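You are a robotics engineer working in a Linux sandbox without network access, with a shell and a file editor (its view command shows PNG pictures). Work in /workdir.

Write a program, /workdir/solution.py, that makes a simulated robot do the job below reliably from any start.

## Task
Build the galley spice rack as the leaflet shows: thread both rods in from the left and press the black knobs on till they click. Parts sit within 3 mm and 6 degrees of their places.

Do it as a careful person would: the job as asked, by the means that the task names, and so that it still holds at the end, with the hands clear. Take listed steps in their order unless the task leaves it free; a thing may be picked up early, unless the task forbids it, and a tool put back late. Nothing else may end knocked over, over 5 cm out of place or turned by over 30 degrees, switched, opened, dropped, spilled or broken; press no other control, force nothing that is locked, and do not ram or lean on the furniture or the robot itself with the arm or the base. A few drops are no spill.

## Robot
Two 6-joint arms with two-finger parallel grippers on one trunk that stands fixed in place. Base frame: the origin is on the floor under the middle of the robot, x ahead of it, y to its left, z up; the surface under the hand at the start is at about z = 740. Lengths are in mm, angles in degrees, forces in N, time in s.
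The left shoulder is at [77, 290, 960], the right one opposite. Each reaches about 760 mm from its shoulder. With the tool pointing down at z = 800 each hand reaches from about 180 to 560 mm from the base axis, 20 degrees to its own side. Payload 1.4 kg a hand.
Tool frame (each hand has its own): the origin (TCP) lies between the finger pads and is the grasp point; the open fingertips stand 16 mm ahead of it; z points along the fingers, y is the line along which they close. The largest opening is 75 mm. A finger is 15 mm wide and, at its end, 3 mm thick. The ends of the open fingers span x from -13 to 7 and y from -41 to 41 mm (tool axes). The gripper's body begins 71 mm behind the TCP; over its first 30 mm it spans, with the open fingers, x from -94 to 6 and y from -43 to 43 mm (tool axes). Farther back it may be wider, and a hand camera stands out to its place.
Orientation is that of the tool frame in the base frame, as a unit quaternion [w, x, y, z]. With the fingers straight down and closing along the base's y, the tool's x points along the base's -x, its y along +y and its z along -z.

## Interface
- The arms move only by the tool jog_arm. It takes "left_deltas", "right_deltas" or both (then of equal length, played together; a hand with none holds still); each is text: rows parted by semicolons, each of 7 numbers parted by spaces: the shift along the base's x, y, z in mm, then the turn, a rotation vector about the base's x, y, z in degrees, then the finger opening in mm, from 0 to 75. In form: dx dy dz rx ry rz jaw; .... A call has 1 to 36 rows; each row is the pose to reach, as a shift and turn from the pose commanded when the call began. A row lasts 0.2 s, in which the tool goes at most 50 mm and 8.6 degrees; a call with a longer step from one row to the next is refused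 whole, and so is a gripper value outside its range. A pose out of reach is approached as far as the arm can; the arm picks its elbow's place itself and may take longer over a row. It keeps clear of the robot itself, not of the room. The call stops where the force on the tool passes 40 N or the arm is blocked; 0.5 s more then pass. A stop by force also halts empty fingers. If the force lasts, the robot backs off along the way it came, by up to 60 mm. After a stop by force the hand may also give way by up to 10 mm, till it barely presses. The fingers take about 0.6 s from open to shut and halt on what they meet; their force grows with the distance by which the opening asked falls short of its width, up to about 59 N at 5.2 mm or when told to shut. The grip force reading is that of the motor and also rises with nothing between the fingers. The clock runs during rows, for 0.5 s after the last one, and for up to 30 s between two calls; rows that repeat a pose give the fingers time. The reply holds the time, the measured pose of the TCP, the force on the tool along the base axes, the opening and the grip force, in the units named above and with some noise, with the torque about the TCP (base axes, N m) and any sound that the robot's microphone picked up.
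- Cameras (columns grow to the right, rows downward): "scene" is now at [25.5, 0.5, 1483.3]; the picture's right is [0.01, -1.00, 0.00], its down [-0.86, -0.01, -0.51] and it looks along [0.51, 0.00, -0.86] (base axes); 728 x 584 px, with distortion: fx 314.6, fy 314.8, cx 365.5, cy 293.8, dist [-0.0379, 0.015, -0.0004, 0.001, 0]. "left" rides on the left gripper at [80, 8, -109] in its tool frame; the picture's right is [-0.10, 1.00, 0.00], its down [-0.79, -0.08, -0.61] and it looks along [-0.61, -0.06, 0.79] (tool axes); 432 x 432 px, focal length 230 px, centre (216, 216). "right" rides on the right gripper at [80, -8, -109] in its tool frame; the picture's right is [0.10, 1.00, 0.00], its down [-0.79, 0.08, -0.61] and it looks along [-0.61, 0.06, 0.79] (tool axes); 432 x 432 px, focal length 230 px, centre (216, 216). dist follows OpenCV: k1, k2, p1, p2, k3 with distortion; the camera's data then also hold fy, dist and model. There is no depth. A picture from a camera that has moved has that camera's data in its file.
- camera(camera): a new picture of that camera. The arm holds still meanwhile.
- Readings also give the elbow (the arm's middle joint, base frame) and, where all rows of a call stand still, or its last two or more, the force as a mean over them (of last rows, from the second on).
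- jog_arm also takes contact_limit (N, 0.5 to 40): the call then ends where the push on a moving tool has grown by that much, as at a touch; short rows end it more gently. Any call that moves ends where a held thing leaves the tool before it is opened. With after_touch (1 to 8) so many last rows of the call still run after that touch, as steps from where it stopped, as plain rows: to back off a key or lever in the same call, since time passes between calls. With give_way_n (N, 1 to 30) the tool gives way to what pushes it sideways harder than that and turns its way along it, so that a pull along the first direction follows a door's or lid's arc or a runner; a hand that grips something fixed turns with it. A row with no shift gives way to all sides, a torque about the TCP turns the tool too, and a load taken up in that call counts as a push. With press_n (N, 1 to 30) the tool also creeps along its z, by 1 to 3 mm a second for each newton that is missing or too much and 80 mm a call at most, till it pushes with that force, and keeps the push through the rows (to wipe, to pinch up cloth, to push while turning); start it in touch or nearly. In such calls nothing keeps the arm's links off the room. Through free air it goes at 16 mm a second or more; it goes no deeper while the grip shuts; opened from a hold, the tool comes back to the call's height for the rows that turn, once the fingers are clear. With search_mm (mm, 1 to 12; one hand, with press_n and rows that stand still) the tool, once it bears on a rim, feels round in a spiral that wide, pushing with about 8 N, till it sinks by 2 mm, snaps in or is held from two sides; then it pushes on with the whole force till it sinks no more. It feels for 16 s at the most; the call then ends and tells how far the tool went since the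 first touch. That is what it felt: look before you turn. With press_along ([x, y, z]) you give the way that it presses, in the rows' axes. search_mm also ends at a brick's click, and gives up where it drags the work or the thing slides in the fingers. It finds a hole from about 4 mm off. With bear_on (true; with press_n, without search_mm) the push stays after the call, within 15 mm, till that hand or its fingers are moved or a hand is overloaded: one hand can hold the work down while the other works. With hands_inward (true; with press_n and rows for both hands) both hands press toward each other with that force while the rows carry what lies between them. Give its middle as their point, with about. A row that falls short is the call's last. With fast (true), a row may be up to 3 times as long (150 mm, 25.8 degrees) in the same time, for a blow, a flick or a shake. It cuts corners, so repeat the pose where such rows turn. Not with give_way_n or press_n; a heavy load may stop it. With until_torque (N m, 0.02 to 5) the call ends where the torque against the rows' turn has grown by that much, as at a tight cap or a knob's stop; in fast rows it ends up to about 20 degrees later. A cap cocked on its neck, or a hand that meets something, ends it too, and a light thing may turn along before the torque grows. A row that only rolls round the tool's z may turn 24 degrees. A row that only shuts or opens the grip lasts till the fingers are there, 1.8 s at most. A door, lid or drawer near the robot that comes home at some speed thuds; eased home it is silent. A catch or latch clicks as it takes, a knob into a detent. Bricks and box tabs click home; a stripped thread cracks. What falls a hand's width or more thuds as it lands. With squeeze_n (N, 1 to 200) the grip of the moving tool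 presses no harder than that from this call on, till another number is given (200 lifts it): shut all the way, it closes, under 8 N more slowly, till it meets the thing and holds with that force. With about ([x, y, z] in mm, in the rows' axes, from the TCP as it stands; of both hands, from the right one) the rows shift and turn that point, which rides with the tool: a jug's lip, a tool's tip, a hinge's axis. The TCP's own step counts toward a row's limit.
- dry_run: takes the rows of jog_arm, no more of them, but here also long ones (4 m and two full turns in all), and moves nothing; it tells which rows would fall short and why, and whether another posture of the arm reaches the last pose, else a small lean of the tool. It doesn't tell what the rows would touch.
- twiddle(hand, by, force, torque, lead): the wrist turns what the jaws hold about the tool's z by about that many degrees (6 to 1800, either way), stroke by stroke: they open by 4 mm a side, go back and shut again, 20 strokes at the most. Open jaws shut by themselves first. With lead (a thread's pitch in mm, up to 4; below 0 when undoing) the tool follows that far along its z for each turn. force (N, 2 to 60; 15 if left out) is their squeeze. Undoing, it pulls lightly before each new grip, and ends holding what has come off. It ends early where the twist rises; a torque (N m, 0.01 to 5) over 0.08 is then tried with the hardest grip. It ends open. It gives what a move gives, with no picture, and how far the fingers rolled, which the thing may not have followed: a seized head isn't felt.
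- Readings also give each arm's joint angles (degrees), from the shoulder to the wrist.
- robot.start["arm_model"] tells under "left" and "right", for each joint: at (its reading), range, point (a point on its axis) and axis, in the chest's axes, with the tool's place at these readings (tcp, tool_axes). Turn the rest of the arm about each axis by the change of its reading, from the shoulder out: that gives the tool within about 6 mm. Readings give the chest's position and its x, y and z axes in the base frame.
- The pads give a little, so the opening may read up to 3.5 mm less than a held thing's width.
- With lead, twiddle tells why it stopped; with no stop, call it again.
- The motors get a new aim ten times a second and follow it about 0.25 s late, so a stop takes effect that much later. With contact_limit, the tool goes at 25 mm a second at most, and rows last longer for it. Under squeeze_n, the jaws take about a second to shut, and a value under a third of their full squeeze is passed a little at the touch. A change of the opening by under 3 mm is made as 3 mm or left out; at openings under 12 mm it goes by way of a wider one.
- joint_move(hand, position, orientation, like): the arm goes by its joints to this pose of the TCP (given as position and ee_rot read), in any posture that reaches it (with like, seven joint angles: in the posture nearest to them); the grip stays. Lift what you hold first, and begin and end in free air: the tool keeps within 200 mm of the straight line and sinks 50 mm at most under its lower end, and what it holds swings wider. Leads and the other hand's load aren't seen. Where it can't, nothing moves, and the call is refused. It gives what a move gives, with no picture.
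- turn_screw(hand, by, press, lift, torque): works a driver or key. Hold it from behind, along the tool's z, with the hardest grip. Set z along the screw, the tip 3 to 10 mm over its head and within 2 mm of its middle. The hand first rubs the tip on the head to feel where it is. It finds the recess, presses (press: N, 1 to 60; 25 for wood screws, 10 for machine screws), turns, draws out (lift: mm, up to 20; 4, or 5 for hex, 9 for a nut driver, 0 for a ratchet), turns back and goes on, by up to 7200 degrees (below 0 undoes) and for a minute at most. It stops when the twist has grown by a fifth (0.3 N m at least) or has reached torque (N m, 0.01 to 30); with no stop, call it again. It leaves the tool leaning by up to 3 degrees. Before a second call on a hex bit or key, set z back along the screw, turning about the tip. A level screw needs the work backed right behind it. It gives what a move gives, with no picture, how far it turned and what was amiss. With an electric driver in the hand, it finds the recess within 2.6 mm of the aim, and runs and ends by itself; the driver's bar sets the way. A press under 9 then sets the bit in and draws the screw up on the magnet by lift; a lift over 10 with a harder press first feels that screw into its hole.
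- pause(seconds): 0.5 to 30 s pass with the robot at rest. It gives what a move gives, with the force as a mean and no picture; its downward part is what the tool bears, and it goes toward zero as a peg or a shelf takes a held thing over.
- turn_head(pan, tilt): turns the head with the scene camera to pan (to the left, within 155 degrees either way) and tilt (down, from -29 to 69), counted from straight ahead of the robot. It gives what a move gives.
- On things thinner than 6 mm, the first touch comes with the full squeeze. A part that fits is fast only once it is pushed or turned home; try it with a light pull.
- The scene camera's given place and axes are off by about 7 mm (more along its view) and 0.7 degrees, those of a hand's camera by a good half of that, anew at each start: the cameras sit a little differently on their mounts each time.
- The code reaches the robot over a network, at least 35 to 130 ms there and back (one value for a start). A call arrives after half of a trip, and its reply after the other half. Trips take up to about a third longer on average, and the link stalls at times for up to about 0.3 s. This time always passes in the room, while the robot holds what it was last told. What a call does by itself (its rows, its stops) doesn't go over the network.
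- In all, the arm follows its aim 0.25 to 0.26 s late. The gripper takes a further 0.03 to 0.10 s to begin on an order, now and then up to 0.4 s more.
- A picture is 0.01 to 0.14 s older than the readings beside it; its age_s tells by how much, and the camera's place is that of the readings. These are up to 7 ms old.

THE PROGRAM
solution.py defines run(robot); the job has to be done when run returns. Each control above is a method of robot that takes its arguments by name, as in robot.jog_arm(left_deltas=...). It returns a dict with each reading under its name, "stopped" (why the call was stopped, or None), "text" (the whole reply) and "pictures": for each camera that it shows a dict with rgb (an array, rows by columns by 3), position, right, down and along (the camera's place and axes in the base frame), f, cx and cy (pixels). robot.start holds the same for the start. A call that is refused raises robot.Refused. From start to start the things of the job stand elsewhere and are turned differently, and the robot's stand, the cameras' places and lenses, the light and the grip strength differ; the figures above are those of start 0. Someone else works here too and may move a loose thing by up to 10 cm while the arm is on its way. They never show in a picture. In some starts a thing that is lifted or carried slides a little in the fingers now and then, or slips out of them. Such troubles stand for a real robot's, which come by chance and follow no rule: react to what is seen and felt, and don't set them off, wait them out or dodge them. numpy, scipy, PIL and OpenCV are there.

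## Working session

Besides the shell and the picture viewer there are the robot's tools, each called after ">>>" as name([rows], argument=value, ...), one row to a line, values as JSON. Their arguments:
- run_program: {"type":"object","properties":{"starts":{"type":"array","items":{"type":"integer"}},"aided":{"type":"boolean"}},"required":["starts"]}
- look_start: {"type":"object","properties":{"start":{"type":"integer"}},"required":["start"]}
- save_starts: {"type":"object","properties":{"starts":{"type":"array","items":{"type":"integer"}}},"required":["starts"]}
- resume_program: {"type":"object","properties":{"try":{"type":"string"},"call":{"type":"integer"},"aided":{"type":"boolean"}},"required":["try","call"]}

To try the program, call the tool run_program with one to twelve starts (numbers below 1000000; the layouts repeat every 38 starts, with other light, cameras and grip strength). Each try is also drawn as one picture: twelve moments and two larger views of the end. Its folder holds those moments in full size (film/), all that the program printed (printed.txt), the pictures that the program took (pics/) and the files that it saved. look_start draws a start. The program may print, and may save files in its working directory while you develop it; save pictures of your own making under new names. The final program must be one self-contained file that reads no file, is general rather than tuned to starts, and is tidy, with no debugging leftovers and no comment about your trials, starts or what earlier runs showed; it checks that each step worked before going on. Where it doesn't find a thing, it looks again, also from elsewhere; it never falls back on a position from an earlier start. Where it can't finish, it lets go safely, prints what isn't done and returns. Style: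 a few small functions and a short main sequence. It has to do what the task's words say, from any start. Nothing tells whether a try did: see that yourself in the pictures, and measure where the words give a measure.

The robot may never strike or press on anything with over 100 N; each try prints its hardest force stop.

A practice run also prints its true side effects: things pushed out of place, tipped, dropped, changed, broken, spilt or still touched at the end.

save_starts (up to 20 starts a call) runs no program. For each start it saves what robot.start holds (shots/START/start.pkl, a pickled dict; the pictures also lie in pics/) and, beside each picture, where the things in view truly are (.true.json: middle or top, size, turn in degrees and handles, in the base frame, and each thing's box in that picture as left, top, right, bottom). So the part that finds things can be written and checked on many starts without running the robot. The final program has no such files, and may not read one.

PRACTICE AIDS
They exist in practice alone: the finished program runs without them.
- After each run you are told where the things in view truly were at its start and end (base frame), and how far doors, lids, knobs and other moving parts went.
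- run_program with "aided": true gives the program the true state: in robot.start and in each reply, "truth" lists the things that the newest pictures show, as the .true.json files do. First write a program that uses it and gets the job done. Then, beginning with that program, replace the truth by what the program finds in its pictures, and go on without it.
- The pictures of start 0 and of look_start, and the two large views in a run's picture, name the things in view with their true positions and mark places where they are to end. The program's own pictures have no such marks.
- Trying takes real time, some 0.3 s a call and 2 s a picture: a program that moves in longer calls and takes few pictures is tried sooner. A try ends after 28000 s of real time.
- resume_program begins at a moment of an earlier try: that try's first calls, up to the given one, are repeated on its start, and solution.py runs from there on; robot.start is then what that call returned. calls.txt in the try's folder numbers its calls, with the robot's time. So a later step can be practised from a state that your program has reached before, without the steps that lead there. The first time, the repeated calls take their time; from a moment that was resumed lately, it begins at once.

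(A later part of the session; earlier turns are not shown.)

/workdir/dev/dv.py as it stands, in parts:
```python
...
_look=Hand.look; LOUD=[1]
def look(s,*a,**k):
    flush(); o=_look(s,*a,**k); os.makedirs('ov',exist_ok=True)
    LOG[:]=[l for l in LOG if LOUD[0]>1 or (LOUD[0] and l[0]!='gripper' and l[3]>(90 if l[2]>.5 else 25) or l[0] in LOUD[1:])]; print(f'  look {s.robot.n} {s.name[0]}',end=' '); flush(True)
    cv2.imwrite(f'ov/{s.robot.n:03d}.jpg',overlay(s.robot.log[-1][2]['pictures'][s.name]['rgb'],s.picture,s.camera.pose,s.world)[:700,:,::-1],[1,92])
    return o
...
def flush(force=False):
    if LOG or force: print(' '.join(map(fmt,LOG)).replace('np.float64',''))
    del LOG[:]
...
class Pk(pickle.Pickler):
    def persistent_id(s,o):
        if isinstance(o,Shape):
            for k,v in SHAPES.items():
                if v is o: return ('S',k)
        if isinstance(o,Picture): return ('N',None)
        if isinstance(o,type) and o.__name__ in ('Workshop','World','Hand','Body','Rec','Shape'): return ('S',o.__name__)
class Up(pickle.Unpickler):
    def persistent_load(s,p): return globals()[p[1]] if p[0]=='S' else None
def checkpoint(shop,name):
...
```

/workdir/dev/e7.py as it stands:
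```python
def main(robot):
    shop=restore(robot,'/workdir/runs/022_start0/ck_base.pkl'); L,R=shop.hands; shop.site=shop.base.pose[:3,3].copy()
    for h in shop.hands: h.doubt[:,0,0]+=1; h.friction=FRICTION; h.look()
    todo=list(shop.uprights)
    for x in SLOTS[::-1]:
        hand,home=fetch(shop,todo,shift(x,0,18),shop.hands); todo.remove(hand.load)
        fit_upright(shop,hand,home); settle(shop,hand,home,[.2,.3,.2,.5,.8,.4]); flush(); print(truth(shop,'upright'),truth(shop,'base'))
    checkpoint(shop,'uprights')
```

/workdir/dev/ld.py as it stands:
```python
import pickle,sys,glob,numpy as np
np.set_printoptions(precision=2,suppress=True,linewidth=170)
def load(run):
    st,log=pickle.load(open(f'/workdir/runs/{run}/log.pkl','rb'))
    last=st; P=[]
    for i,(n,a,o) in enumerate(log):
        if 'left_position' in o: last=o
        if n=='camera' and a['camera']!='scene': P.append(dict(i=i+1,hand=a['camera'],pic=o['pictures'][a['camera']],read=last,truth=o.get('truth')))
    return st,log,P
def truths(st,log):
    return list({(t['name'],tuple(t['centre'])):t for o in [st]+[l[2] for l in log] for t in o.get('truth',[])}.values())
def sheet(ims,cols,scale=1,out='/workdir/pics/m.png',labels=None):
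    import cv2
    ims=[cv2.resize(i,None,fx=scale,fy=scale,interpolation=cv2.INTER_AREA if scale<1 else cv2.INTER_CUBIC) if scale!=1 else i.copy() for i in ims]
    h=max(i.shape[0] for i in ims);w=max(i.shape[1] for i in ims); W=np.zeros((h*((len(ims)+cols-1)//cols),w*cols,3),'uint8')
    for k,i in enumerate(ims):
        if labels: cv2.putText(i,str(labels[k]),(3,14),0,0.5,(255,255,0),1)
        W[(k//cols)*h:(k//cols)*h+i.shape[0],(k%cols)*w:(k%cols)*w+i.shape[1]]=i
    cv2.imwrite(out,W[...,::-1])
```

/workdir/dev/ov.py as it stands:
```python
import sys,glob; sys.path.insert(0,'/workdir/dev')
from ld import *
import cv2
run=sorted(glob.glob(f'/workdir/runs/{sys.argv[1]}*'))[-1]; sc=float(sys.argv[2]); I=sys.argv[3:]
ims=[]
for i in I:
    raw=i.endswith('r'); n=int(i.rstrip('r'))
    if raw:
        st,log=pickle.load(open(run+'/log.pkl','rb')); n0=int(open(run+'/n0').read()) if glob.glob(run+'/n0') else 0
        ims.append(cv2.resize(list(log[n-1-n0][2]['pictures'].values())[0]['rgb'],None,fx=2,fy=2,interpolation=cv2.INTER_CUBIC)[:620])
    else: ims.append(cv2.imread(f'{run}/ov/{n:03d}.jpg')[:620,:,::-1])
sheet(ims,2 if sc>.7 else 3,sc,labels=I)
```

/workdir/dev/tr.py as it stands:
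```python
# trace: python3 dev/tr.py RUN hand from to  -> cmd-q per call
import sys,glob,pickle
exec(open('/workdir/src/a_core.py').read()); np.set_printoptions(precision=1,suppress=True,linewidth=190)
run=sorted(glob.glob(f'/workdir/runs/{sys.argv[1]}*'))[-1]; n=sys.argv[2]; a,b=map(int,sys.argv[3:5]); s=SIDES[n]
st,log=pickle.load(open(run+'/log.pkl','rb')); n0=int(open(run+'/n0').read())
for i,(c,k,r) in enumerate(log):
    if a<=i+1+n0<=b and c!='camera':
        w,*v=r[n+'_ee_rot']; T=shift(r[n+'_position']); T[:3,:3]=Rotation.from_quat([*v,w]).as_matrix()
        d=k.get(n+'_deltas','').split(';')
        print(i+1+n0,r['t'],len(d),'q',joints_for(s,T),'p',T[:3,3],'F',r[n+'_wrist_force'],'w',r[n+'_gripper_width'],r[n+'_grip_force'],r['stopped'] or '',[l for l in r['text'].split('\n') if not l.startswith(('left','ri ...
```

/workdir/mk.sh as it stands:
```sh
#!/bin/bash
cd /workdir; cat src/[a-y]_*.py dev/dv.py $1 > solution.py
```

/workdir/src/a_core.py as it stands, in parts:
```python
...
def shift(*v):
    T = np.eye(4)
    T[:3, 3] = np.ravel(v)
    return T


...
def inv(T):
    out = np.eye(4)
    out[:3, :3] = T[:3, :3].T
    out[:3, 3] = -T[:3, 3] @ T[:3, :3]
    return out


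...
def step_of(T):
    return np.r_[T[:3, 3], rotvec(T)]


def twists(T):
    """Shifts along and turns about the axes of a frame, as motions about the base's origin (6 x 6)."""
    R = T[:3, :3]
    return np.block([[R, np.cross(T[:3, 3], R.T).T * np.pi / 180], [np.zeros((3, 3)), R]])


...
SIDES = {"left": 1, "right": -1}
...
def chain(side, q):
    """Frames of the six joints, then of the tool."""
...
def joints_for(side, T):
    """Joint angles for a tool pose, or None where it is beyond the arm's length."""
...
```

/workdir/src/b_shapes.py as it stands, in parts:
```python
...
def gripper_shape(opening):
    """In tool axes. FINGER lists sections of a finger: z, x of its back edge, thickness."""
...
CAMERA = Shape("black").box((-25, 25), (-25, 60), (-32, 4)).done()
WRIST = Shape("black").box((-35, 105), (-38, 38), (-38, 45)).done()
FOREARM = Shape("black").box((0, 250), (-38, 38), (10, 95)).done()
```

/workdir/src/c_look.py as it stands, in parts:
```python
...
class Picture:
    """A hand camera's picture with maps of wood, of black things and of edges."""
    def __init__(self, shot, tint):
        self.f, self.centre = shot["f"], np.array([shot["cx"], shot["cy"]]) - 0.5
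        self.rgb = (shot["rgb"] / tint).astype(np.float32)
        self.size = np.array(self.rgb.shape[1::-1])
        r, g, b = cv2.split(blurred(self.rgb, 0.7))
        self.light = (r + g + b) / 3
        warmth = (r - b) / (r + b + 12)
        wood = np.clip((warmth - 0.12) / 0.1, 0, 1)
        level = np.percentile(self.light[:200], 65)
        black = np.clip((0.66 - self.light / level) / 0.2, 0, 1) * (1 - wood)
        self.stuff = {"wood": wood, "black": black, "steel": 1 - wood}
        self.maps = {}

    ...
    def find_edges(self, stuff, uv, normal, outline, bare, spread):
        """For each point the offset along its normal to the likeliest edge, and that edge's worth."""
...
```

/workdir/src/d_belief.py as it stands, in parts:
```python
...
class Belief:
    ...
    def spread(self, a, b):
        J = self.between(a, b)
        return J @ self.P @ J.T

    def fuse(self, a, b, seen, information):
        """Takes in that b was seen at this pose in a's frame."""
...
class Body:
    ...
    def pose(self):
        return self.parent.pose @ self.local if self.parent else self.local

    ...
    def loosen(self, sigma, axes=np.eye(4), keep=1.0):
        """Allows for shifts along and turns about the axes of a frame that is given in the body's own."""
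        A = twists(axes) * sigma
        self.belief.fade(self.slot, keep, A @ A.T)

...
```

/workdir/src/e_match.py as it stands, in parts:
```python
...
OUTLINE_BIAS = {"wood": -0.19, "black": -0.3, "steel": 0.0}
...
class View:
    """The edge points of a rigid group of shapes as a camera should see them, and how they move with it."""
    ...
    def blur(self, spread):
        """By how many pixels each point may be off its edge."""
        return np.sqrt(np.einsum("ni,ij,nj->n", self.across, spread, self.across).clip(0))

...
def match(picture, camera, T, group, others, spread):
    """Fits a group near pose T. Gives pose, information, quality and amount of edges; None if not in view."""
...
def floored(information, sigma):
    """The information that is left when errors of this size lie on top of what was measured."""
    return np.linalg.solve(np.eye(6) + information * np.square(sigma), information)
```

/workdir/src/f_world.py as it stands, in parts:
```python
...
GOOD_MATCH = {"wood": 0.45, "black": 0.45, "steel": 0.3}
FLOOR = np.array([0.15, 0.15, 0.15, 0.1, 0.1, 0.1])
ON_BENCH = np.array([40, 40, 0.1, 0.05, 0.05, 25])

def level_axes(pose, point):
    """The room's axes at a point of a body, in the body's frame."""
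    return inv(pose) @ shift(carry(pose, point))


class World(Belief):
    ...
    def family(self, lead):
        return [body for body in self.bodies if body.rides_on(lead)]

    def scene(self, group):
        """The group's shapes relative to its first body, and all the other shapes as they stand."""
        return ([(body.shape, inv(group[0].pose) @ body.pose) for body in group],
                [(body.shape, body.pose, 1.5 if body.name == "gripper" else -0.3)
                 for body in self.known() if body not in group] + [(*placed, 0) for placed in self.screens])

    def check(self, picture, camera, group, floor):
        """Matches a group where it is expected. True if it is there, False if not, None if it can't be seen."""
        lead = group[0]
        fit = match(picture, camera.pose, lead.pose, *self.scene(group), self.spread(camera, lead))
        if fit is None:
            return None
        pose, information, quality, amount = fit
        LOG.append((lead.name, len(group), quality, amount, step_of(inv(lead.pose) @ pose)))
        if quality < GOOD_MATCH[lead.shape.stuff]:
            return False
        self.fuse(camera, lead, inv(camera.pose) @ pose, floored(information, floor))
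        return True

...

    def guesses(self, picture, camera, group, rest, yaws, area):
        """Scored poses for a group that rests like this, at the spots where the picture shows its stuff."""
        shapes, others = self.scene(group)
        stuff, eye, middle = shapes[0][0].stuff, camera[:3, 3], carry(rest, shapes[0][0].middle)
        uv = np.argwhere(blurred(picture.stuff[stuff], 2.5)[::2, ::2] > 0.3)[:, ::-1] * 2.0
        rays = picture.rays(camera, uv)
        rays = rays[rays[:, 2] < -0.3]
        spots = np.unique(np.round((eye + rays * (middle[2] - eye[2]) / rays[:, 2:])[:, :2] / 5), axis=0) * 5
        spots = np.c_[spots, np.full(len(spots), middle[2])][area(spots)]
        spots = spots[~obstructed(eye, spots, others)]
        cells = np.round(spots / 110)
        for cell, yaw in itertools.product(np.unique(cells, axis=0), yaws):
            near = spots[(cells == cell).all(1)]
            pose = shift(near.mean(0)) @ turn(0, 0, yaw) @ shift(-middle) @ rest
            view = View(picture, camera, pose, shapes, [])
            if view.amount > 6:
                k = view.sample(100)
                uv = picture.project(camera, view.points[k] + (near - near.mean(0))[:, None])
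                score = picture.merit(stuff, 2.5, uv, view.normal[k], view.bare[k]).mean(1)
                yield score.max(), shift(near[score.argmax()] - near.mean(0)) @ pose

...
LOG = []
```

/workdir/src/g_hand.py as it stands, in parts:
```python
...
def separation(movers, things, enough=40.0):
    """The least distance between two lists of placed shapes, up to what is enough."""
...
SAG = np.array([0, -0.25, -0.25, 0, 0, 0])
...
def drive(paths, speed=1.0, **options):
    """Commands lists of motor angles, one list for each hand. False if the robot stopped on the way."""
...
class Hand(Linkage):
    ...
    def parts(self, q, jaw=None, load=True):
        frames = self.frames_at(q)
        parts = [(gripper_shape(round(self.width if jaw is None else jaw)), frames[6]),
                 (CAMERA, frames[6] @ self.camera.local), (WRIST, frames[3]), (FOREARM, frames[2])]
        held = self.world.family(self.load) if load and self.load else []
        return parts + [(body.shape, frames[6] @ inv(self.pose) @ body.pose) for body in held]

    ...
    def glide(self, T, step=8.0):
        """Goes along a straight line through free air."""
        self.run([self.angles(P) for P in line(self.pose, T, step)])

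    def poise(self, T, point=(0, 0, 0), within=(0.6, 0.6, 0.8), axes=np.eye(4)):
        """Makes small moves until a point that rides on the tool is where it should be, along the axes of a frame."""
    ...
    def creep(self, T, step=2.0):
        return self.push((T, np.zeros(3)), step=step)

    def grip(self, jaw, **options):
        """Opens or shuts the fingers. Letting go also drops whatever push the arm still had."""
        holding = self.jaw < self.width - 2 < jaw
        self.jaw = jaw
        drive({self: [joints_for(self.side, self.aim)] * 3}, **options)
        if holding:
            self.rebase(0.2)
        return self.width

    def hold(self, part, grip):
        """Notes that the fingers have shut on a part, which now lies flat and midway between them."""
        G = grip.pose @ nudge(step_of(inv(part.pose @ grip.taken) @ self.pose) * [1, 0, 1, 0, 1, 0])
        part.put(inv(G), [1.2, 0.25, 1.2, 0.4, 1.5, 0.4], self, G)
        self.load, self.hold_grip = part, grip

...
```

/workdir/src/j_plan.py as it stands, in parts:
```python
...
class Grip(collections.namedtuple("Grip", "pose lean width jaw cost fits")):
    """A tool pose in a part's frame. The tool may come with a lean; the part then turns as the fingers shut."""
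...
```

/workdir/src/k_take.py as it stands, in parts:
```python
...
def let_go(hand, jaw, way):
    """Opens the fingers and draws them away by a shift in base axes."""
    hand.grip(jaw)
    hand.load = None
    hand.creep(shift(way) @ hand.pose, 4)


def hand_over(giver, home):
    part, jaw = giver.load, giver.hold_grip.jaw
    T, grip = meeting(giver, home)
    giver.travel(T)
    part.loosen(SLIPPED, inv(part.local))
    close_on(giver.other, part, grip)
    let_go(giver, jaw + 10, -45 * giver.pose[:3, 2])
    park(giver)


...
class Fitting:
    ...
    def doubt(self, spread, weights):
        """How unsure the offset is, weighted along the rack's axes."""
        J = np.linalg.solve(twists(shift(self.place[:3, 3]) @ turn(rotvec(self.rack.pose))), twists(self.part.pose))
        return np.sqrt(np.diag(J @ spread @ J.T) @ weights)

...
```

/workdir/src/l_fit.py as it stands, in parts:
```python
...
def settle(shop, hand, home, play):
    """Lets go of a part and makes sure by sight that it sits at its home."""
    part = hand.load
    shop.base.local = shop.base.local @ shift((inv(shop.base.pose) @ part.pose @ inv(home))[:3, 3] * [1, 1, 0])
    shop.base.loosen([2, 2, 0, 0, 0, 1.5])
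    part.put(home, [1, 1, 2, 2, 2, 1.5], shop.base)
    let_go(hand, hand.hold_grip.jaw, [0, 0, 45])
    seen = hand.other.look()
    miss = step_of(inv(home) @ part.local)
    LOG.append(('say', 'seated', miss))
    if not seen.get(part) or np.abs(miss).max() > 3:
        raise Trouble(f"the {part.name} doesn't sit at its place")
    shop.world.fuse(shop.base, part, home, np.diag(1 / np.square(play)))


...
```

>>> resume_program(try="022_start0", call=101, aided=true)

```text
start 0: the program ran to its end; ended at 469 s after 75 calls; force stops 0; side effects: sr upright2 is still touched; picture: runs/032_start0/film.png
truly, at the start (base frame, mm): spice rack base middle [385.0, 5.0, 749.0], turned 62.0 degrees; rack upright middle [469.0, 289.0, 797.0], turned -104.0 degrees; rack upright middle [457.0, 239.0, 797.0], turned -104.0 degrees; rack upright middle [444.0, 188.0, 797.0], turned -104.0 degrees; rack back board middle [598.0, 96.0, 788.0], turned -89.0 degrees; guard rail rod middle [559.0, -191.0, 761.0], turned -72.0 degrees; guard rail rod middle [605.0, -177.0, 761.0], turned -72.0 degrees; rail end knob middle [353.0, -186.0, 750.0], turned 58.0 degrees; rail end knob middle [393.0, -256.0, 750.0], turned 80.0 degrees; upright holder middle [450.0, 241.0, 751.0], turned -104.0 degrees; rail rest middle [581.0, -182.0, 751.0], turned -72.0 degrees; back board holder middle [598.0, 96.0, 752.0], turned -89.0 degrees; power outlet middle [515.0, 380.0, 760.0], turned -90.0 degrees; battery gauge middle [430.0, 440.0, 759.0], turned -90.0 degrees; charging outlet middle [515.0, 450.0, 760.0], turned -90.0 degrees; dimmer knob middle [590.0, 380.0, 750.0], turned -90.0 degrees
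truly, at the end (base frame, mm): spice rack base middle [280.0, 9.0, 749.0], turned -90.0 degrees; rack upright middle [281.0, 9.0, 792.0], turned -90.0 degrees; rack upright middle [265.0, 96.0, 817.0], turned -91.0 degrees; rack upright middle [280.0, -91.0, 792.0], turned -90.0 degrees; rack back board middle [598.0, 96.0, 788.0], turned -89.0 degrees; guard rail rod middle [559.0, -191.0, 761.0], turned -72.0 degrees; guard rail rod middle [605.0, -177.0, 761.0], turned -72.0 degrees; rail end knob middle [353.0, -186.0, 750.0], turned 58.0 degrees; rail end knob middle [393.0, -256.0, 750.0], turned 80.0 degrees; upright holder middle [449.0, 240.0, 751.0], turned -104.0 degrees; back board holder middle [598.0, 96.0, 752.0], turned -89.0 degrees; rail rest middle [581.0, -182.0, 751.0], turned -72.0 degrees; power outlet middle [515.0, 380.0, 760.0], turned -90.0 degrees; battery gauge middle [430.0, 440.0, 759.0], turned -90.0 degrees; leaflet middle [780.0, 134.0, 873.0], turned -87.0 degrees
0.8   0.47 -0.32]]
  look 132 r base*:0.69/311/0.4 upright:0.83/162/0.6 base:0.61/164/0.4
[seated [-0.09  0.99  0.45 -0.03  0.42  0.54]]
[([469.0, 289.0, 797.0], -104.0, 0), ([457.0, 239.0, 797.0], -104.0, 0), ([277.0, -98.0, 792.0], -89.0, 0), ([450.0, 241.0, 751.0], -104.0, 0)] [([276.0, 2.0, 749.0], -90.0, 0)]
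[take upright left 34.24 [   0.     -6.     72.   -122.05  122.05   10.68]]
  look 137 l upright h:0.75/116/0.8 upright:0.77/112/0.2 rod:0.33/31/0.2
  look 139 l upright:0.77/138/0.9 upright h:0.72/132/0.7 rod rest:0.44/34/0.6
[poise 3 [0.4 0.2 0.6]] [push [2.61 0.34 4.53]] [doubt 7.27]
  look 148 r base:0.57/187/0.4 upright:0.79/163/2.9 upright:0.72/114/0.2
[doubt 0.58] [poise 1 [-0.2  0.9 -0.9]] [push [ 4.22  1.16 -1.88]] [at [ 0.5 -3.7 14.9] [-5.7 -7.4 -0.2]] [push [-0.28 -0.6   1.12]] [at [-1.3  1.8 12.3] [-3.8 -3.6 -0.3]] [push [-0.92 -0.96  0.58]] [at [-1.7  2.4 10.2] [-3.8 -3.1 -0. ]] [push [0.92 0.02 0.04]] [at [-1.6  1.5 -0. ] [-0.3 -0.3 -0.4]] [push [ 1.03 -3.19  8.44]]
  look 156 r base*:0.64/478/1.0 upright:0.85/187/0.8 base:0.53/179/1.1 upright:0.72/113/0.3
[seated [-0.02  1.16  0.42 -0.28  0.19 -0.29]]
[([278.0, 3.0, 793.0], -90.0, 0), ([456.0, 239.0, 797.0], -104.0, 0), ([278.0, -97.0, 792.0], -89.0, 0), ([449.0, 241.0, 751.0], -104.0, 0)] [([277.0, 3.0, 749.0], -90.0, 0)]
[take upright left 34.35 [   0.     -6.     72.   -122.05  122.05   10.68]]
  look 161 l upright h:0.75/135/0.7 rod:0.36/34/0.2 rod:0.43/27/0.0
  look 163 l upright h:0.74/152/0.8 rod:0.43/35/0.1
[poise 3 [0.3 0.7 0.4]] [push [ 0.16  0.19 -0.09]] [doubt 7.39]
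  look 172 r upright:0.23/140/1.8 upright:0.83/121/3.0 base:0.48/125/2.6 upright h:0.41/49/0.7
[doubt 0.91]
  look 174 r base:0.48/155/2.8 upright:0.65/122/2.0 upright:0.42/115/1.7 upright:0.21/75/0.3 upright h:0.49/42/1.6
[doubt 13.01]
  look 176 r upright:0.76/167/0.9 base:0.36/158/0.3 upright:0.29/141/1.2 upright:0.11/91/0.8
Traceback (most recent call last):
  File "solution.py", line 1646, in run
    try: main(robot)
         ~~~~^^^^^^^
  File "solution.py", line 1659, in main
    fit_upright(shop,hand,home); settle(shop,hand,home,[.2,.3,.2,.5,.8,.4]); flush(); print(truth(shop,'upright'),truth(shop,'base'))
    ~~~~~~~~~~~^^^^^^^^^^^^^^^^
  File "solution.py", line 1538, in fit_upright
    fit.watch(shop.base, [1, 1, 0.3, 0, 0, 0.3], 0.6)
    ~~~~~~~~~^^^^^^^^^^^^^^^^^^^^^^^^^^^^^^^^^^^^^^^^
  File "solution.py", line 1503, in watch
    raise Lost(target)
<run_path>.Lost: the base is not where it was
```

```bash
cd /workdir; python3 dev/ov.py 032 1 156 172 174 176; python3 dev/tr.py 032 left 150 171 | cut -c1-200; grep -n "STOP\|SOUND" runs/032*/printed.txt
```

```text
150 406.3 12 q [-47.4  24.5  16.4  41.9   0.5 -52.3] p [277.6  14.  843.3] F [0.4, -1.9, 6.8] w 8.1 58.9  []
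151 409.8 15 q [-49.3  26.7  13.1  44.4   4.6 -53.4] p [280.5  10.2 841.2] F [-2.2, 2.7, -2.2] w 8.1 59.5  []
152 412.6 11 q [-49.4  27.3  12.7  44.7   5.  -53.7] p [281.2   9.8 839.2] F [-5.5, 6.1, -0.6] w 8.1 58.3  []
153 415.4 11 q [-52.6  28.1  13.9  42.7   9.8 -56. ] p [275.5   5.6 828.5] F [3.8, -1.5, 8.8] w 8.1 59.2  []
154 416.7 3 q [-52.8  28.8  14.6  42.6  10.1 -56.7] p [271.9   9.9 821. ] F [0.1, 1.7, 2.9] w 28.1 0.0  []
155 420.5 16 q [-52.6  25.6  10.4  51.1  10.4 -56.4] p [271.2  13.8 857.7] F [1.4, 1.3, -4.0] w 28.1 0.1  []
159 425.0 1 q [-52.7  25.5  10.3  51.   10.5 -56.5] p [271.2  12.9 858.1] F [1.2, 0.3, -4.7] w 28.1 0.0  []
160 428.4 14 q [-9.8 27.3 -2.3 56.7  3.3  0.4] p [436.  245.3 901.8] F [-8.4, 1.3, -2.5] w 28.1 0.0  []
162 431.7 12 q [-9.7 31.3  0.1 50.5  2.8  0.7] p [443.6 243.3 865.2] F [-0.1, -0.4, 3.0] w 28.1 0.2  []
164 434.7 11 q [-9.8 35.7  1.  45.4  2.   0.7] p [451.1 238.8 832.2] F [-0.1, -0.5, 2.6] w 28.1 0.1  []
165 436.3 5 q [-9.7 35.6  1.3 45.3  2.2  0.6] p [450.  240.5 831.6] F [5.6, -1.8, -1.8] w 28.1 0.1  []
166 437.9 5 q [-9.9 35.3  1.4 45.1  1.6  1.1] p [450.4 237.5 833.2] F [0.8, -1.3, -3.3] w 28.1 0.1  []
167 439.4 5 q [-9.7 35.5  1.2 45.4  1.7  0.7] p [450.3 238.8 832.7] F [-7.0, 0.9, 0.2] w 28.1 0.0  []
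168 440.8 3 q [-9.7 35.5  1.2 45.4  1.9  0.7] p [450.5 239.2 832.7] F [-7.3, 2.1, 0.2] w 8.1 58.5  []
169 444.4 15 q [-9.7 33.4 -3.1 52.2  1.7  0.8] p [450.5 239.2 864.9] F [-0.6, -0.2, -3.9] w 8.1 58.8  []
170 448.6 18 q [-48.5  13.8  27.8  45.5  17.2 -49.9] p [265.2  93.7 854.9] F [0.0, -0.4, 2.3] w 8.1 58.9  []
171 455.0 1 q [-48.5  13.8  27.8  45.4  17.3 -49.9] p [264.9  94.1 854.4] F [0.2, -0.8, 1.9] w 8.1 58.7  []
```

View /workdir/pics/m.png

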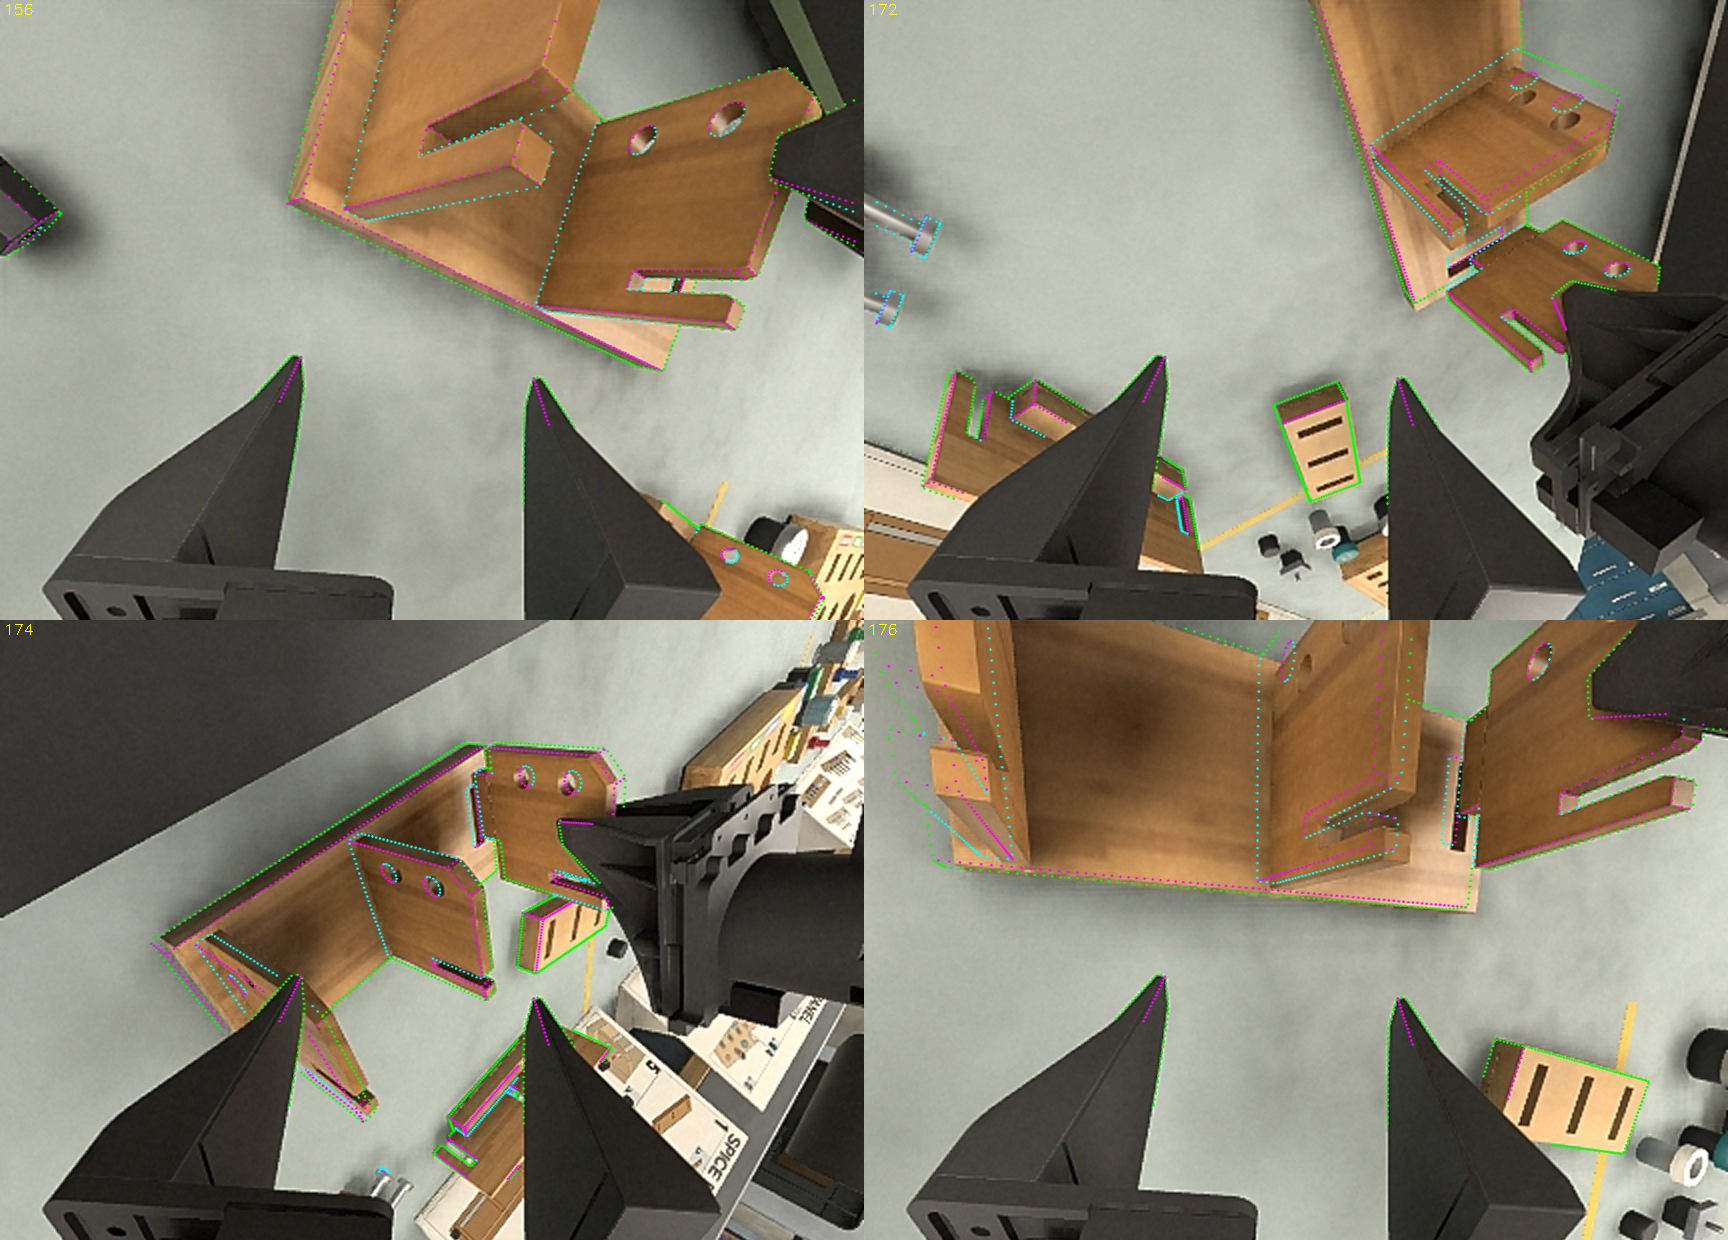

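```bash
cd /workdir; python3 - <<'EOF'
p='/workdir/src/g_hand.py'; s=open(p).read()
a=s.index('    def grip('); b=s.index('    def hold(')
s=s[:a]+'''    def relax(self):
        """Takes away whatever push the arm still has."""
        self.wish, self.force = self.q, np.zeros(3)
        drive({self: [self.q + SAG] * 3})

    def grip(self, jaw):
        """Opens or shuts the fingers and tells the opening."""
        if self.jaw < self.width - 2 < jaw:
            self.relax()
            self.doubt[:, 0, 0] += 0.3 ** 2
        self.jaw = jaw
        drive({self: [joints_for(self.side, self.aim)] * 3})
        return self.width

'''+s[b:]
open(p,'w').write(s)
p='/workdir/src/k_take.py'; s=open(p).read()
s=s.replace('''    hand.creep(shift(way) @ hand.pose, 4)
''','''    start = hand.pose
    hand.glide(shift(way) @ start, 4)
    hand.poise(shift(way) @ start, within=(4, 4, 4))
''')
s=s.replace("-45 * giver.pose[:3, 2]","-50 * giver.pose[:3, 2]")
open(p,'w').write(s)
p='/workdir/src/l_fit.py'; s=open(p).read()
s=s.replace("[0, 0, 45])","[0, 0, 50])")
open(p,'w').write(s)
p='/workdir/dev/dv.py'; s=open(p).read()
s=s.replace("    flush(); o=_look(s,*a,**k); os.makedirs('ov',exist_ok=True)","    flush(); os.makedirs('ov',exist_ok=True); Pk(open(f'ov/{s.robot.n+1:03d}.pkl','wb')).dump(s); o=_look(s,*a,**k); pickle.dump(s.robot.log[-1][2]['pictures'][s.name],open(f'ov/{s.robot.n:03d}.shot','wb'))")
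s=s.replace("        if isinstance(o,Picture): return ('N',None)","        if isinstance(o,Picture) or (isinstance(o,np.ndarray) and o.ndim==3 and o.dtype==np.uint8): return ('N',None)")
open(p,'w').write(s)
EOF
./mk.sh dev/e7.py
```

```text
(no output)
```

>>> resume_program(try="022_start0", call=101, aided=true)

```text
start 0: the program ran to its end; ended at 328 s after 12 calls; force stops 0; side effects: sr upright3 is still touched; picture: runs/033_start0/film.png
truly, at the start (base frame, mm): spice rack base middle [385.0, 5.0, 749.0], turned 62.0 degrees; rack upright middle [469.0, 289.0, 797.0], turned -104.0 degrees; rack upright middle [457.0, 239.0, 797.0], turned -104.0 degrees; rack upright middle [444.0, 188.0, 797.0], turned -104.0 degrees; rack back board middle [598.0, 96.0, 788.0], turned -89.0 degrees; guard rail rod middle [559.0, -191.0, 761.0], turned -72.0 degrees; guard rail rod middle [605.0, -177.0, 761.0], turned -72.0 degrees; rail end knob middle [353.0, -186.0, 750.0], turned 58.0 degrees; rail end knob middle [393.0, -256.0, 750.0], turned 80.0 degrees; upright holder middle [450.0, 241.0, 751.0], turned -104.0 degrees; rail rest middle [581.0, -182.0, 751.0], turned -72.0 degrees; back board holder middle [598.0, 96.0, 752.0], turned -89.0 degrees; power outlet middle [515.0, 380.0, 760.0], turned -90.0 degrees; battery gauge middle [430.0, 440.0, 759.0], turned -90.0 degrees; charging outlet middle [515.0, 450.0, 760.0], turned -90.0 degrees; dimmer knob middle [590.0, 380.0, 750.0], turned -90.0 degrees
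truly, at the end (base frame, mm): spice rack base middle [277.0, 3.0, 749.0], turned -89.0 degrees; rack upright middle [469.0, 289.0, 797.0], turned -105.0 degrees; rack upright middle [456.0, 239.0, 797.0], turned -105.0 degrees; rack upright middle [271.0, -105.0, 820.0], turned -90.0 degrees; rack back board middle [598.0, 96.0, 788.0], turned -89.0 degrees; guard rail rod middle [559.0, -191.0, 761.0], turned -72.0 degrees; guard rail rod middle [605.0, -177.0, 761.0], turned -72.0 degrees; rail end knob middle [353.0, -186.0, 750.0], turned 58.0 degrees; rail rest middle [581.0, -182.0, 751.0], turned -72.0 degrees; back board holder middle [598.0, 96.0, 752.0], turned -89.0 degrees; upright holder middle [449.0, 241.0, 751.0], turned -105.0 degrees
  look 102 l base:0.60/103/1.7 rod rest:0.47/34/0.7
  look 103 r base:0.60/100/1.2
[take upright left 34.31 [   0.     -6.     72.   -122.05  122.05   10.68]]
  look 106 l upright:0.81/135/1.0 upright h:0.76/104/0.3 upright:0.77/98/0.1 rod:0.35/36/0.3
  look 108 l upright:0.80/176/0.6 upright:0.83/153/0.3 upright h:0.78/120/0.1 base:0.41/39/0.4 rod:0.49/37/0.2 rod:0.40/35/0.1
[poise 0 [0.2 0.6 0.6]] [push [ 3.78 -2.92  1.59]] [doubt 7.49]
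Traceback (most recent call last):
  File "solution.py", line 1653, in run
    try: main(robot)
         ~~~~^^^^^^^
  File "solution.py", line 1666, in main
    fit_upright(shop,hand,home); settle(shop,hand,home,[.2,.3,.2,.5,.8,.4]); flush(); print(truth(shop,'upright'),truth(shop,'base'))
    ~~~~~~~~~~~^^^^^^^^^^^^^^^^
  File "solution.py", line 1545, in fit_upright
    fit.watch(shop.base, [1, 1, 0.3, 0, 0, 0.3], 0.6)
    ~~~~~~~~~^^^^^^^^^^^^^^^^^^^^^^^^^^^^^^^^^^^^^^^^
  File "solution.py", line 1507, in watch
    seen = view(eye, carry(self.part.pose, self.point), (160, 290),
  File "solution.py", line 1134, in view
    return hand.look()
           ~~~~~~~~~^^
  File "solution.py", line 1613, in look
    flush(); os.makedirs('ov',exist_ok=True); Pk(open(f'ov/{s.robot.n+1:03d}.pkl','wb')).dump(s); o=_look(s,*a,**k); pickle.dump(s.robot.log[-1][2]['pictures'][s.name],open(f'ov/{s.robot.n:03d}.shot','wb'))
                                              ~~~~~~~~~~~~~~~~~~~~~~~~~~~~~~~~~~~~~~~~~~~~~~~^^^
_pickle.PicklingError: Can't pickle <class '<run_path>.Grip'>: import of module '<run_path>' failed
```

```bash
cd /workdir; export OMP_NUM_THREADS=1; python3 - <<'EOF'
p='/workdir/dev/dv.py'; s=open(p).read()
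s=s.replace("        if isinstance(o,Picture) or","        if isinstance(o,Grip): return ('G',tuple(o))\n        if isinstance(o,Picture) or")
s=s.replace("return globals()[p[1]] if p[0]=='S' else None","return globals()[p[1]] if p[0]=='S' else Grip(*p[1]) if p[0]=='G' else None")
open(p,'w').write(s)
EOF
cat > dev/lk.py <<'EOF'
# offline access to saved looks: h,pic=saved(run,idx)
import sys,pickle,glob,time
exec(''.join(open(f).read() for f in sorted(glob.glob('/workdir/src/[a-y]_*.py')))+open('/workdir/dev/dv.py').read())
def saved(run,i):
    d=glob.glob(f'/workdir/runs/{run}*')[-1] if '/' not in run else run
    h=Up(open(f'{d}/ov/{i:03d}.pkl','rb')).load(); h.shot=pickle.load(open(f'{d}/ov/{i:03d}.shot','rb'))
    h.picture=Picture(h.shot,h.tint); h.world.screens=h.other.parts(h.other.q)[1:4]; return h
def looks(run): return sorted(int(f[-8:-5]) for f in glob.glob(f'/workdir/runs/{run}*/ov/*.shot'))
def body(h,name,k=0): return [b for b in h.world.bodies if b.name==name][k]
def zoom(h,b,T=None,s=4,half=110):
    T=b.pose if T is None else T; v=View(h.picture,h.camera.pose,T,*h.world.scene([b])); c=np.clip(np.median(v.uv,0).astype(int),half,432-half)-half
    im=cv2.resize(h.shot['rgb'][c[1]:c[1]+2*half,c[0]:c[0]+2*half],None,fx=s,fy=s,interpolation=cv2.INTER_CUBIC)
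    uv=v.uv+v.normal*(v.outline*OUTLINE_BIAS[v.stuff])[:,None]
    miss,worth=h.picture.find_edges(v.stuff,uv,v.normal,v.outline,v.bare,1); f=worth*np.exp(-.5*(miss/.7)**2)
    for p,g,w in zip((v.uv-c+.5)*s-.5,f,worth): cv2.circle(im,(int(p[0]*8),int(p[1]*8)),9,(0,255,0) if g>.6 else (0,128,255) if w<.5 else (255,0,0),-1,cv2.LINE_AA,3)
    return im
def sheet(ims): cv2.imwrite('/workdir/pics/m.png',np.hstack(ims)[...,::-1])
EOF
cat > /tmp/a.py <<'EOF'
exec(open('/workdir/dev/lk.py').read())
ims=[]
for i in (102,103):
    h=saved('033',i); b=body(h,'base'); S=h.world.spread(h.camera,b); print(np.sqrt(np.diag(S)))
    for k in (1,100):
        pose,info,q,am=match(h.picture,h.camera.pose,b.pose,*h.world.scene([b]),S*k); print(i,k,q,step_of(inv(b.pose)@pose))
    ims.append(zoom(h,b,pose,4,90))
sheet(ims)
EOF
python3 /tmp/a.py
```

```text
[0.97 1.21 1.13 0.16 0.18 0.18]
102 1 0.6033978551531809 [ 0.82  0.78  1.29  0.01 -0.18  0.05]
102 100 0.6068909178688114 [ 0.32  0.68  2.1  -0.18 -0.23  0.16]
[0.9  1.12 1.07 0.15 0.17 0.17]
103 1 0.604034457427845 [ 0.84  0.01 -0.9  -0.01 -0.11 -0.02]
103 100 0.6057978776574113 [ 0.93  0.05 -0.75 -0.14 -0.06 -0.09]
```

View /workdir/pics/m.png

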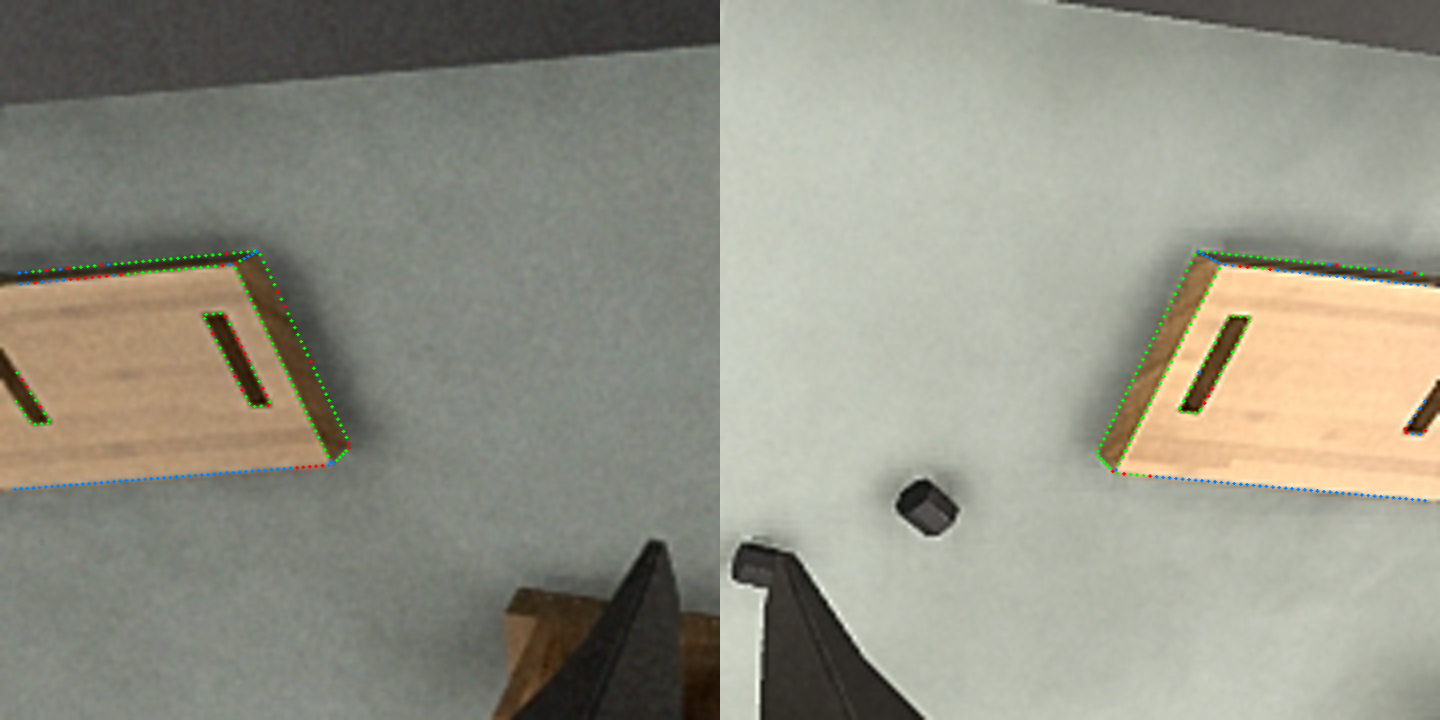

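```bash
cd /workdir; export OMP_NUM_THREADS=1; python3 - <<'EOF'
p='/workdir/src/c_look.py'; s=open(p).read()
s=s.replace("warmth = (r - b) / (r + b + 12)","warmth = (r - b) / np.minimum(r + b + 12, 170)")
open(p,'w').write(s)
p='/workdir/src/f_world.py'; s=open(p).read()
a=s.index('    def check('); b=s.index('    def guesses(')
s=s[:a]+'''    def find_near(self, picture, camera, group, widening=0):
        """Matches a group round the place where it is expected."""
        lead = group[0]
        return match(picture, camera.pose, lead.pose, *self.scene(group), self.spread(camera, lead) * 2 + widening)

    def check(self, picture, camera, group, floor):
        """Takes in a group's match. True if it is there, False if not, None if it can't be seen."""
        lead, fit = group[0], self.find_near(picture, camera, group)
        if fit is None:
            return None
        pose, information, quality, amount = fit
        LOG.append((lead.name, len(group), quality, amount, step_of(inv(lead.pose) @ pose)))
        if quality < GOOD_MATCH[lead.shape.stuff]:
            return False
        self.fuse(camera, lead, inv(camera.pose) @ pose, floored(information, floor))
        return True

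    def notice_nudge(self, picture, camera, group):
        """Allows for a small shift on the bench if the group matches clearly better that way."""
        lead, still = group[0], self.find_near(picture, camera, group)
        if still and still[3] > 25 and still[2] < 0.72:
            axes = level_axes(lead.pose, lead.shape.middle)
            A = twists(axes) * NUDGED
            nudged = self.find_near(picture, camera, group, A @ A.T)
            if nudged and nudged[2] > max(still[2] + 0.08, 0.55):
                LOG.append(('say', 'nudged', 0, 999, lead.name, still[2], nudged[2], step_of(inv(lead.pose) @ nudged[0])))
                lead.loosen(NUDGED, axes)
                self.fuse(camera, lead, inv(camera.pose) @ nudged[0], floored(nudged[1], FLOOR * 8))

    def observe(self, picture, camera, bodies):
        """Brings the belief up to date with a picture, beginning with what shows best."""
        views = {body: View(picture, camera.pose, body.pose, *self.scene([body])) for body in bodies}
        shown = sorted((body for body in bodies if views[body].amount > 6), key=lambda body: -views[body].amount)
        for body in shown:
            group = [body] + [b for b in self.family(body) if b is not body]
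            if body.parent is None:
                self.notice_nudge(picture, camera, group)
            if len(group) > 1 and np.median(views[body].blur(self.spread(camera, body))) > 1.5:
                self.check(picture, camera, group, FLOOR * 8)
        return {body: self.check(picture, camera, [body], FLOOR) for body in shown}

'''+s[b:]
s=s.replace("ON_BENCH = ","NUDGED = np.array([6, 6, 0, 0, 0, 3])\nON_BENCH = ")
open(p,'w').write(s)
EOF
python3 /tmp/a.py; ./mk.sh dev/e7.py
```

```text
[0.97 1.21 1.13 0.16 0.18 0.18]
102 1 0.8382918199252717 [ 0.82  0.81  1.38  0.01 -0.19  0.07]
102 100 0.8489542375267055 [ 0.33  0.65  2.11 -0.23 -0.24  0.16]
[0.9  1.12 1.07 0.15 0.17 0.17]
103 1 0.8543735693125819 [ 0.83  0.02 -0.9  -0.01 -0.11 -0.02]
103 100 0.8552627008215654 [ 0.91  0.01 -0.8  -0.19 -0.07 -0.06]
```

>>> resume_program(try="022_start0", call=101, aided=true)

```text
start 0: the program ran to its end; ended at 363 s after 29 calls; force stops 0; side effects: none; picture: runs/034_start0/film.png
truly, at the start (base frame, mm): spice rack base middle [385.0, 5.0, 749.0], turned 62.0 degrees; rack upright middle [469.0, 289.0, 797.0], turned -104.0 degrees; rack upright middle [457.0, 239.0, 797.0], turned -104.0 degrees; rack upright middle [444.0, 188.0, 797.0], turned -104.0 degrees; rack back board middle [598.0, 96.0, 788.0], turned -89.0 degrees; guard rail rod middle [559.0, -191.0, 761.0], turned -72.0 degrees; guard rail rod middle [605.0, -177.0, 761.0], turned -72.0 degrees; rail end knob middle [353.0, -186.0, 750.0], turned 58.0 degrees; rail end knob middle [393.0, -256.0, 750.0], turned 80.0 degrees; upright holder middle [450.0, 241.0, 751.0], turned -104.0 degrees; rail rest middle [581.0, -182.0, 751.0], turned -72.0 degrees; back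 board holder middle [598.0, 96.0, 752.0], turned -89.0 degrees; power outlet middle [515.0, 380.0, 760.0], turned -90.0 degrees; battery gauge middle [430.0, 440.0, 759.0], turned -90.0 degrees; charging outlet middle [515.0, 450.0, 760.0], turned -90.0 degrees; dimmer knob middle [590.0, 380.0, 750.0], turned -90.0 degrees
truly, at the end (base frame, mm): spice rack base middle [275.0, 1.0, 749.0], turned -90.0 degrees; rack upright middle [469.0, 289.0, 797.0], turned -104.0 degrees; rack upright middle [457.0, 239.0, 797.0], turned -104.0 degrees; rack upright middle [277.0, -99.0, 792.0], turned -89.0 degrees; rack back board middle [598.0, 96.0, 788.0], turned -89.0 degrees; guard rail rod middle [559.0, -191.0, 761.0], turned -72.0 degrees; guard rail rod middle [605.0, -177.0, 761.0], turned -72.0 degrees; rail end knob middle [353.0, -186.0, 750.0], turned 58.0 degrees; rail end knob middle [393.0, -256.0, 750.0], turned 80.0 degrees; rail rest middle [581.0, -182.0, 751.0], turned -72.0 degrees; back board holder middle [598.0, 96.0, 752.0], turned -89.0 degrees; upright holder middle [450.0, 241.0, 751.0], turned -104.0 degrees
  look 102 l base:0.84/103/1.9
  look 103 r base:0.85/100/1.2
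[take upright left 34.37 [   0.     -6.     72.   -122.05  122.05   10.68]]
  look 106 l upright:0.82/135/1.2 upright h:0.78/105/0.5 upright:0.76/98/0.1 rod:0.42/36/0.4
  look 108 l upright:0.81/176/0.7 upright:0.84/151/0.3 upright h:0.79/120/0.2 rod:0.42/38/0.4
[poise 0 [0.4 0.6 0.2]] [push [ 1.81 -2.02  0.29]] [doubt 7.52]
  look 114 r base:0.81/109/2.7 upright:0.80/100/2.2
[doubt 0.71]
  look 116 r upright:0.81/159/0.8 base:0.86/146/0.8
   SOUND 130 left hand out of reach, approached as far as the arm can: row 15 (row 15: the arm would meet the other arm; short by 4.0 mm and 0.0 degrees)
[doubt 0.47] [poise 8 [ 0.   0.7 -0.1]] [push [-1.06 -0.    0.06]] [at [ 0.7  0.6 12.9] [4.9 7.  0.1]] [push [1.12 0.52 1.89]] [at [ 1.2 -2.6  9.6] [4.2 3.6 0.1]] [push [-0.4   0.35 -1.38]] [at [ 1.6 -2.2  1.4] [ 0.3  0.1 -0.1]]
Traceback (most recent call last):
  File "solution.py", line 1673, in run
    try: main(robot)
         ~~~~^^^^^^^
  File "solution.py", line 1686, in main
    fit_upright(shop,hand,home); settle(shop,hand,home,[.2,.3,.2,.5,.8,.4]); flush(); print(truth(shop,'upright'),truth(shop,'base'))
                                 ~~~~~~^^^^^^^^^^^^^^^^^^^^^^^^^^^^^^^^^^^^
  File "solution.py", line 1578, in settle
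    let_go(hand, hand.hold_grip.jaw, [0, 0, 50])
    ~~~~~~^^^^^^^^^^^^^^^^^^^^^^^^^^^^^^^^^^^^^^
  File "solution.py", line 1453, in let_go
    hand.glide(shift(way) @ start, 4)
    ~~~~~~~~~~^^^^^^^^^^^^^^^^^^^^^^^
  File "solution.py", line 1023, in glide
    self.run([self.angles(P) for P in line(self.pose, T, step)])
    ~~~~~~~~^^^^^^^^^^^^^^^^^^^^^^^^^^^^^^^^^^^^^^^^^^^^^^^^^^^^
  File "solution.py", line 1010, in run
    raise Trouble(f"the {self.name} arm was stopped on its way")
<run_path>.Trouble: the left arm was stopped on its way
```

```bash
cd /workdir; export OMP_NUM_THREADS=1; cat > /tmp/a.py <<'EOF'
exec(open('/workdir/dev/lk.py').read())
def nominal(r,n):
    w,*v=r[n+'_ee_rot']; T=shift(r[n+'_position']); T[:3,:3]=Rotation.from_quat([*v,w]).as_matrix(); F=chain(SIDES[n],joints_for(SIDES[n],T))
    return [(gripper_shape(round(r[n+'_gripper_width'])),F[6]),(CAMERA,F[6]@mount[n]),(WRIST,F[3]),(FOREARM,F[2])]
h=saved('034',116); mount={x.name:x.camera.local for x in (h,h.other)}
for run in ('028','032','034'):
    st,log=pickle.load(open(glob.glob(f'/workdir/runs/{run}*')[0]+'/log.pkl','rb')); least=(99,)
    for c,k,r in log:
        if c!='jog_arm': continue
        A,B=nominal(r,'left'),nominal(r,'right'); M=np.array([[separation([a],[b],99) for b in B] for a in A])
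        if 'reach' in r['text']: print(run,M.round().astype(int).tolist())
        else: least=min(least,(M.min(),M.argmin()))
    print(run,'least without complaint',least)
EOF
python3 /tmp/a.py
```

```text
028 [[7, 64, 99, 99], [99, 63, 99, 99], [32, 49, 99, 99], [88, 99, 99, 99]]
028 [[7, 64, 99, 99], [99, 63, 99, 99], [32, 49, 99, 99], [88, 99, 99, 99]]
028 [[7, 64, 99, 99], [99, 63, 99, 99], [32, 49, 99, 99], [88, 99, 99, 99]]
028 [[7, 64, 99, 99], [99, 62, 99, 99], [31, 49, 99, 99], [87, 99, 99, 99]]
028 least without complaint (np.float64(0.012539865243901716), np.int64(0))
032 least without complaint (np.float64(19.635211568312556), np.int64(0))
034 [[33, 61, 68, 61], [99, 99, 99, 99], [63, 76, 96, 64], [99, 99, 99, 85]]
034 least without complaint (np.float64(22.99773918810965), np.int64(0))
```

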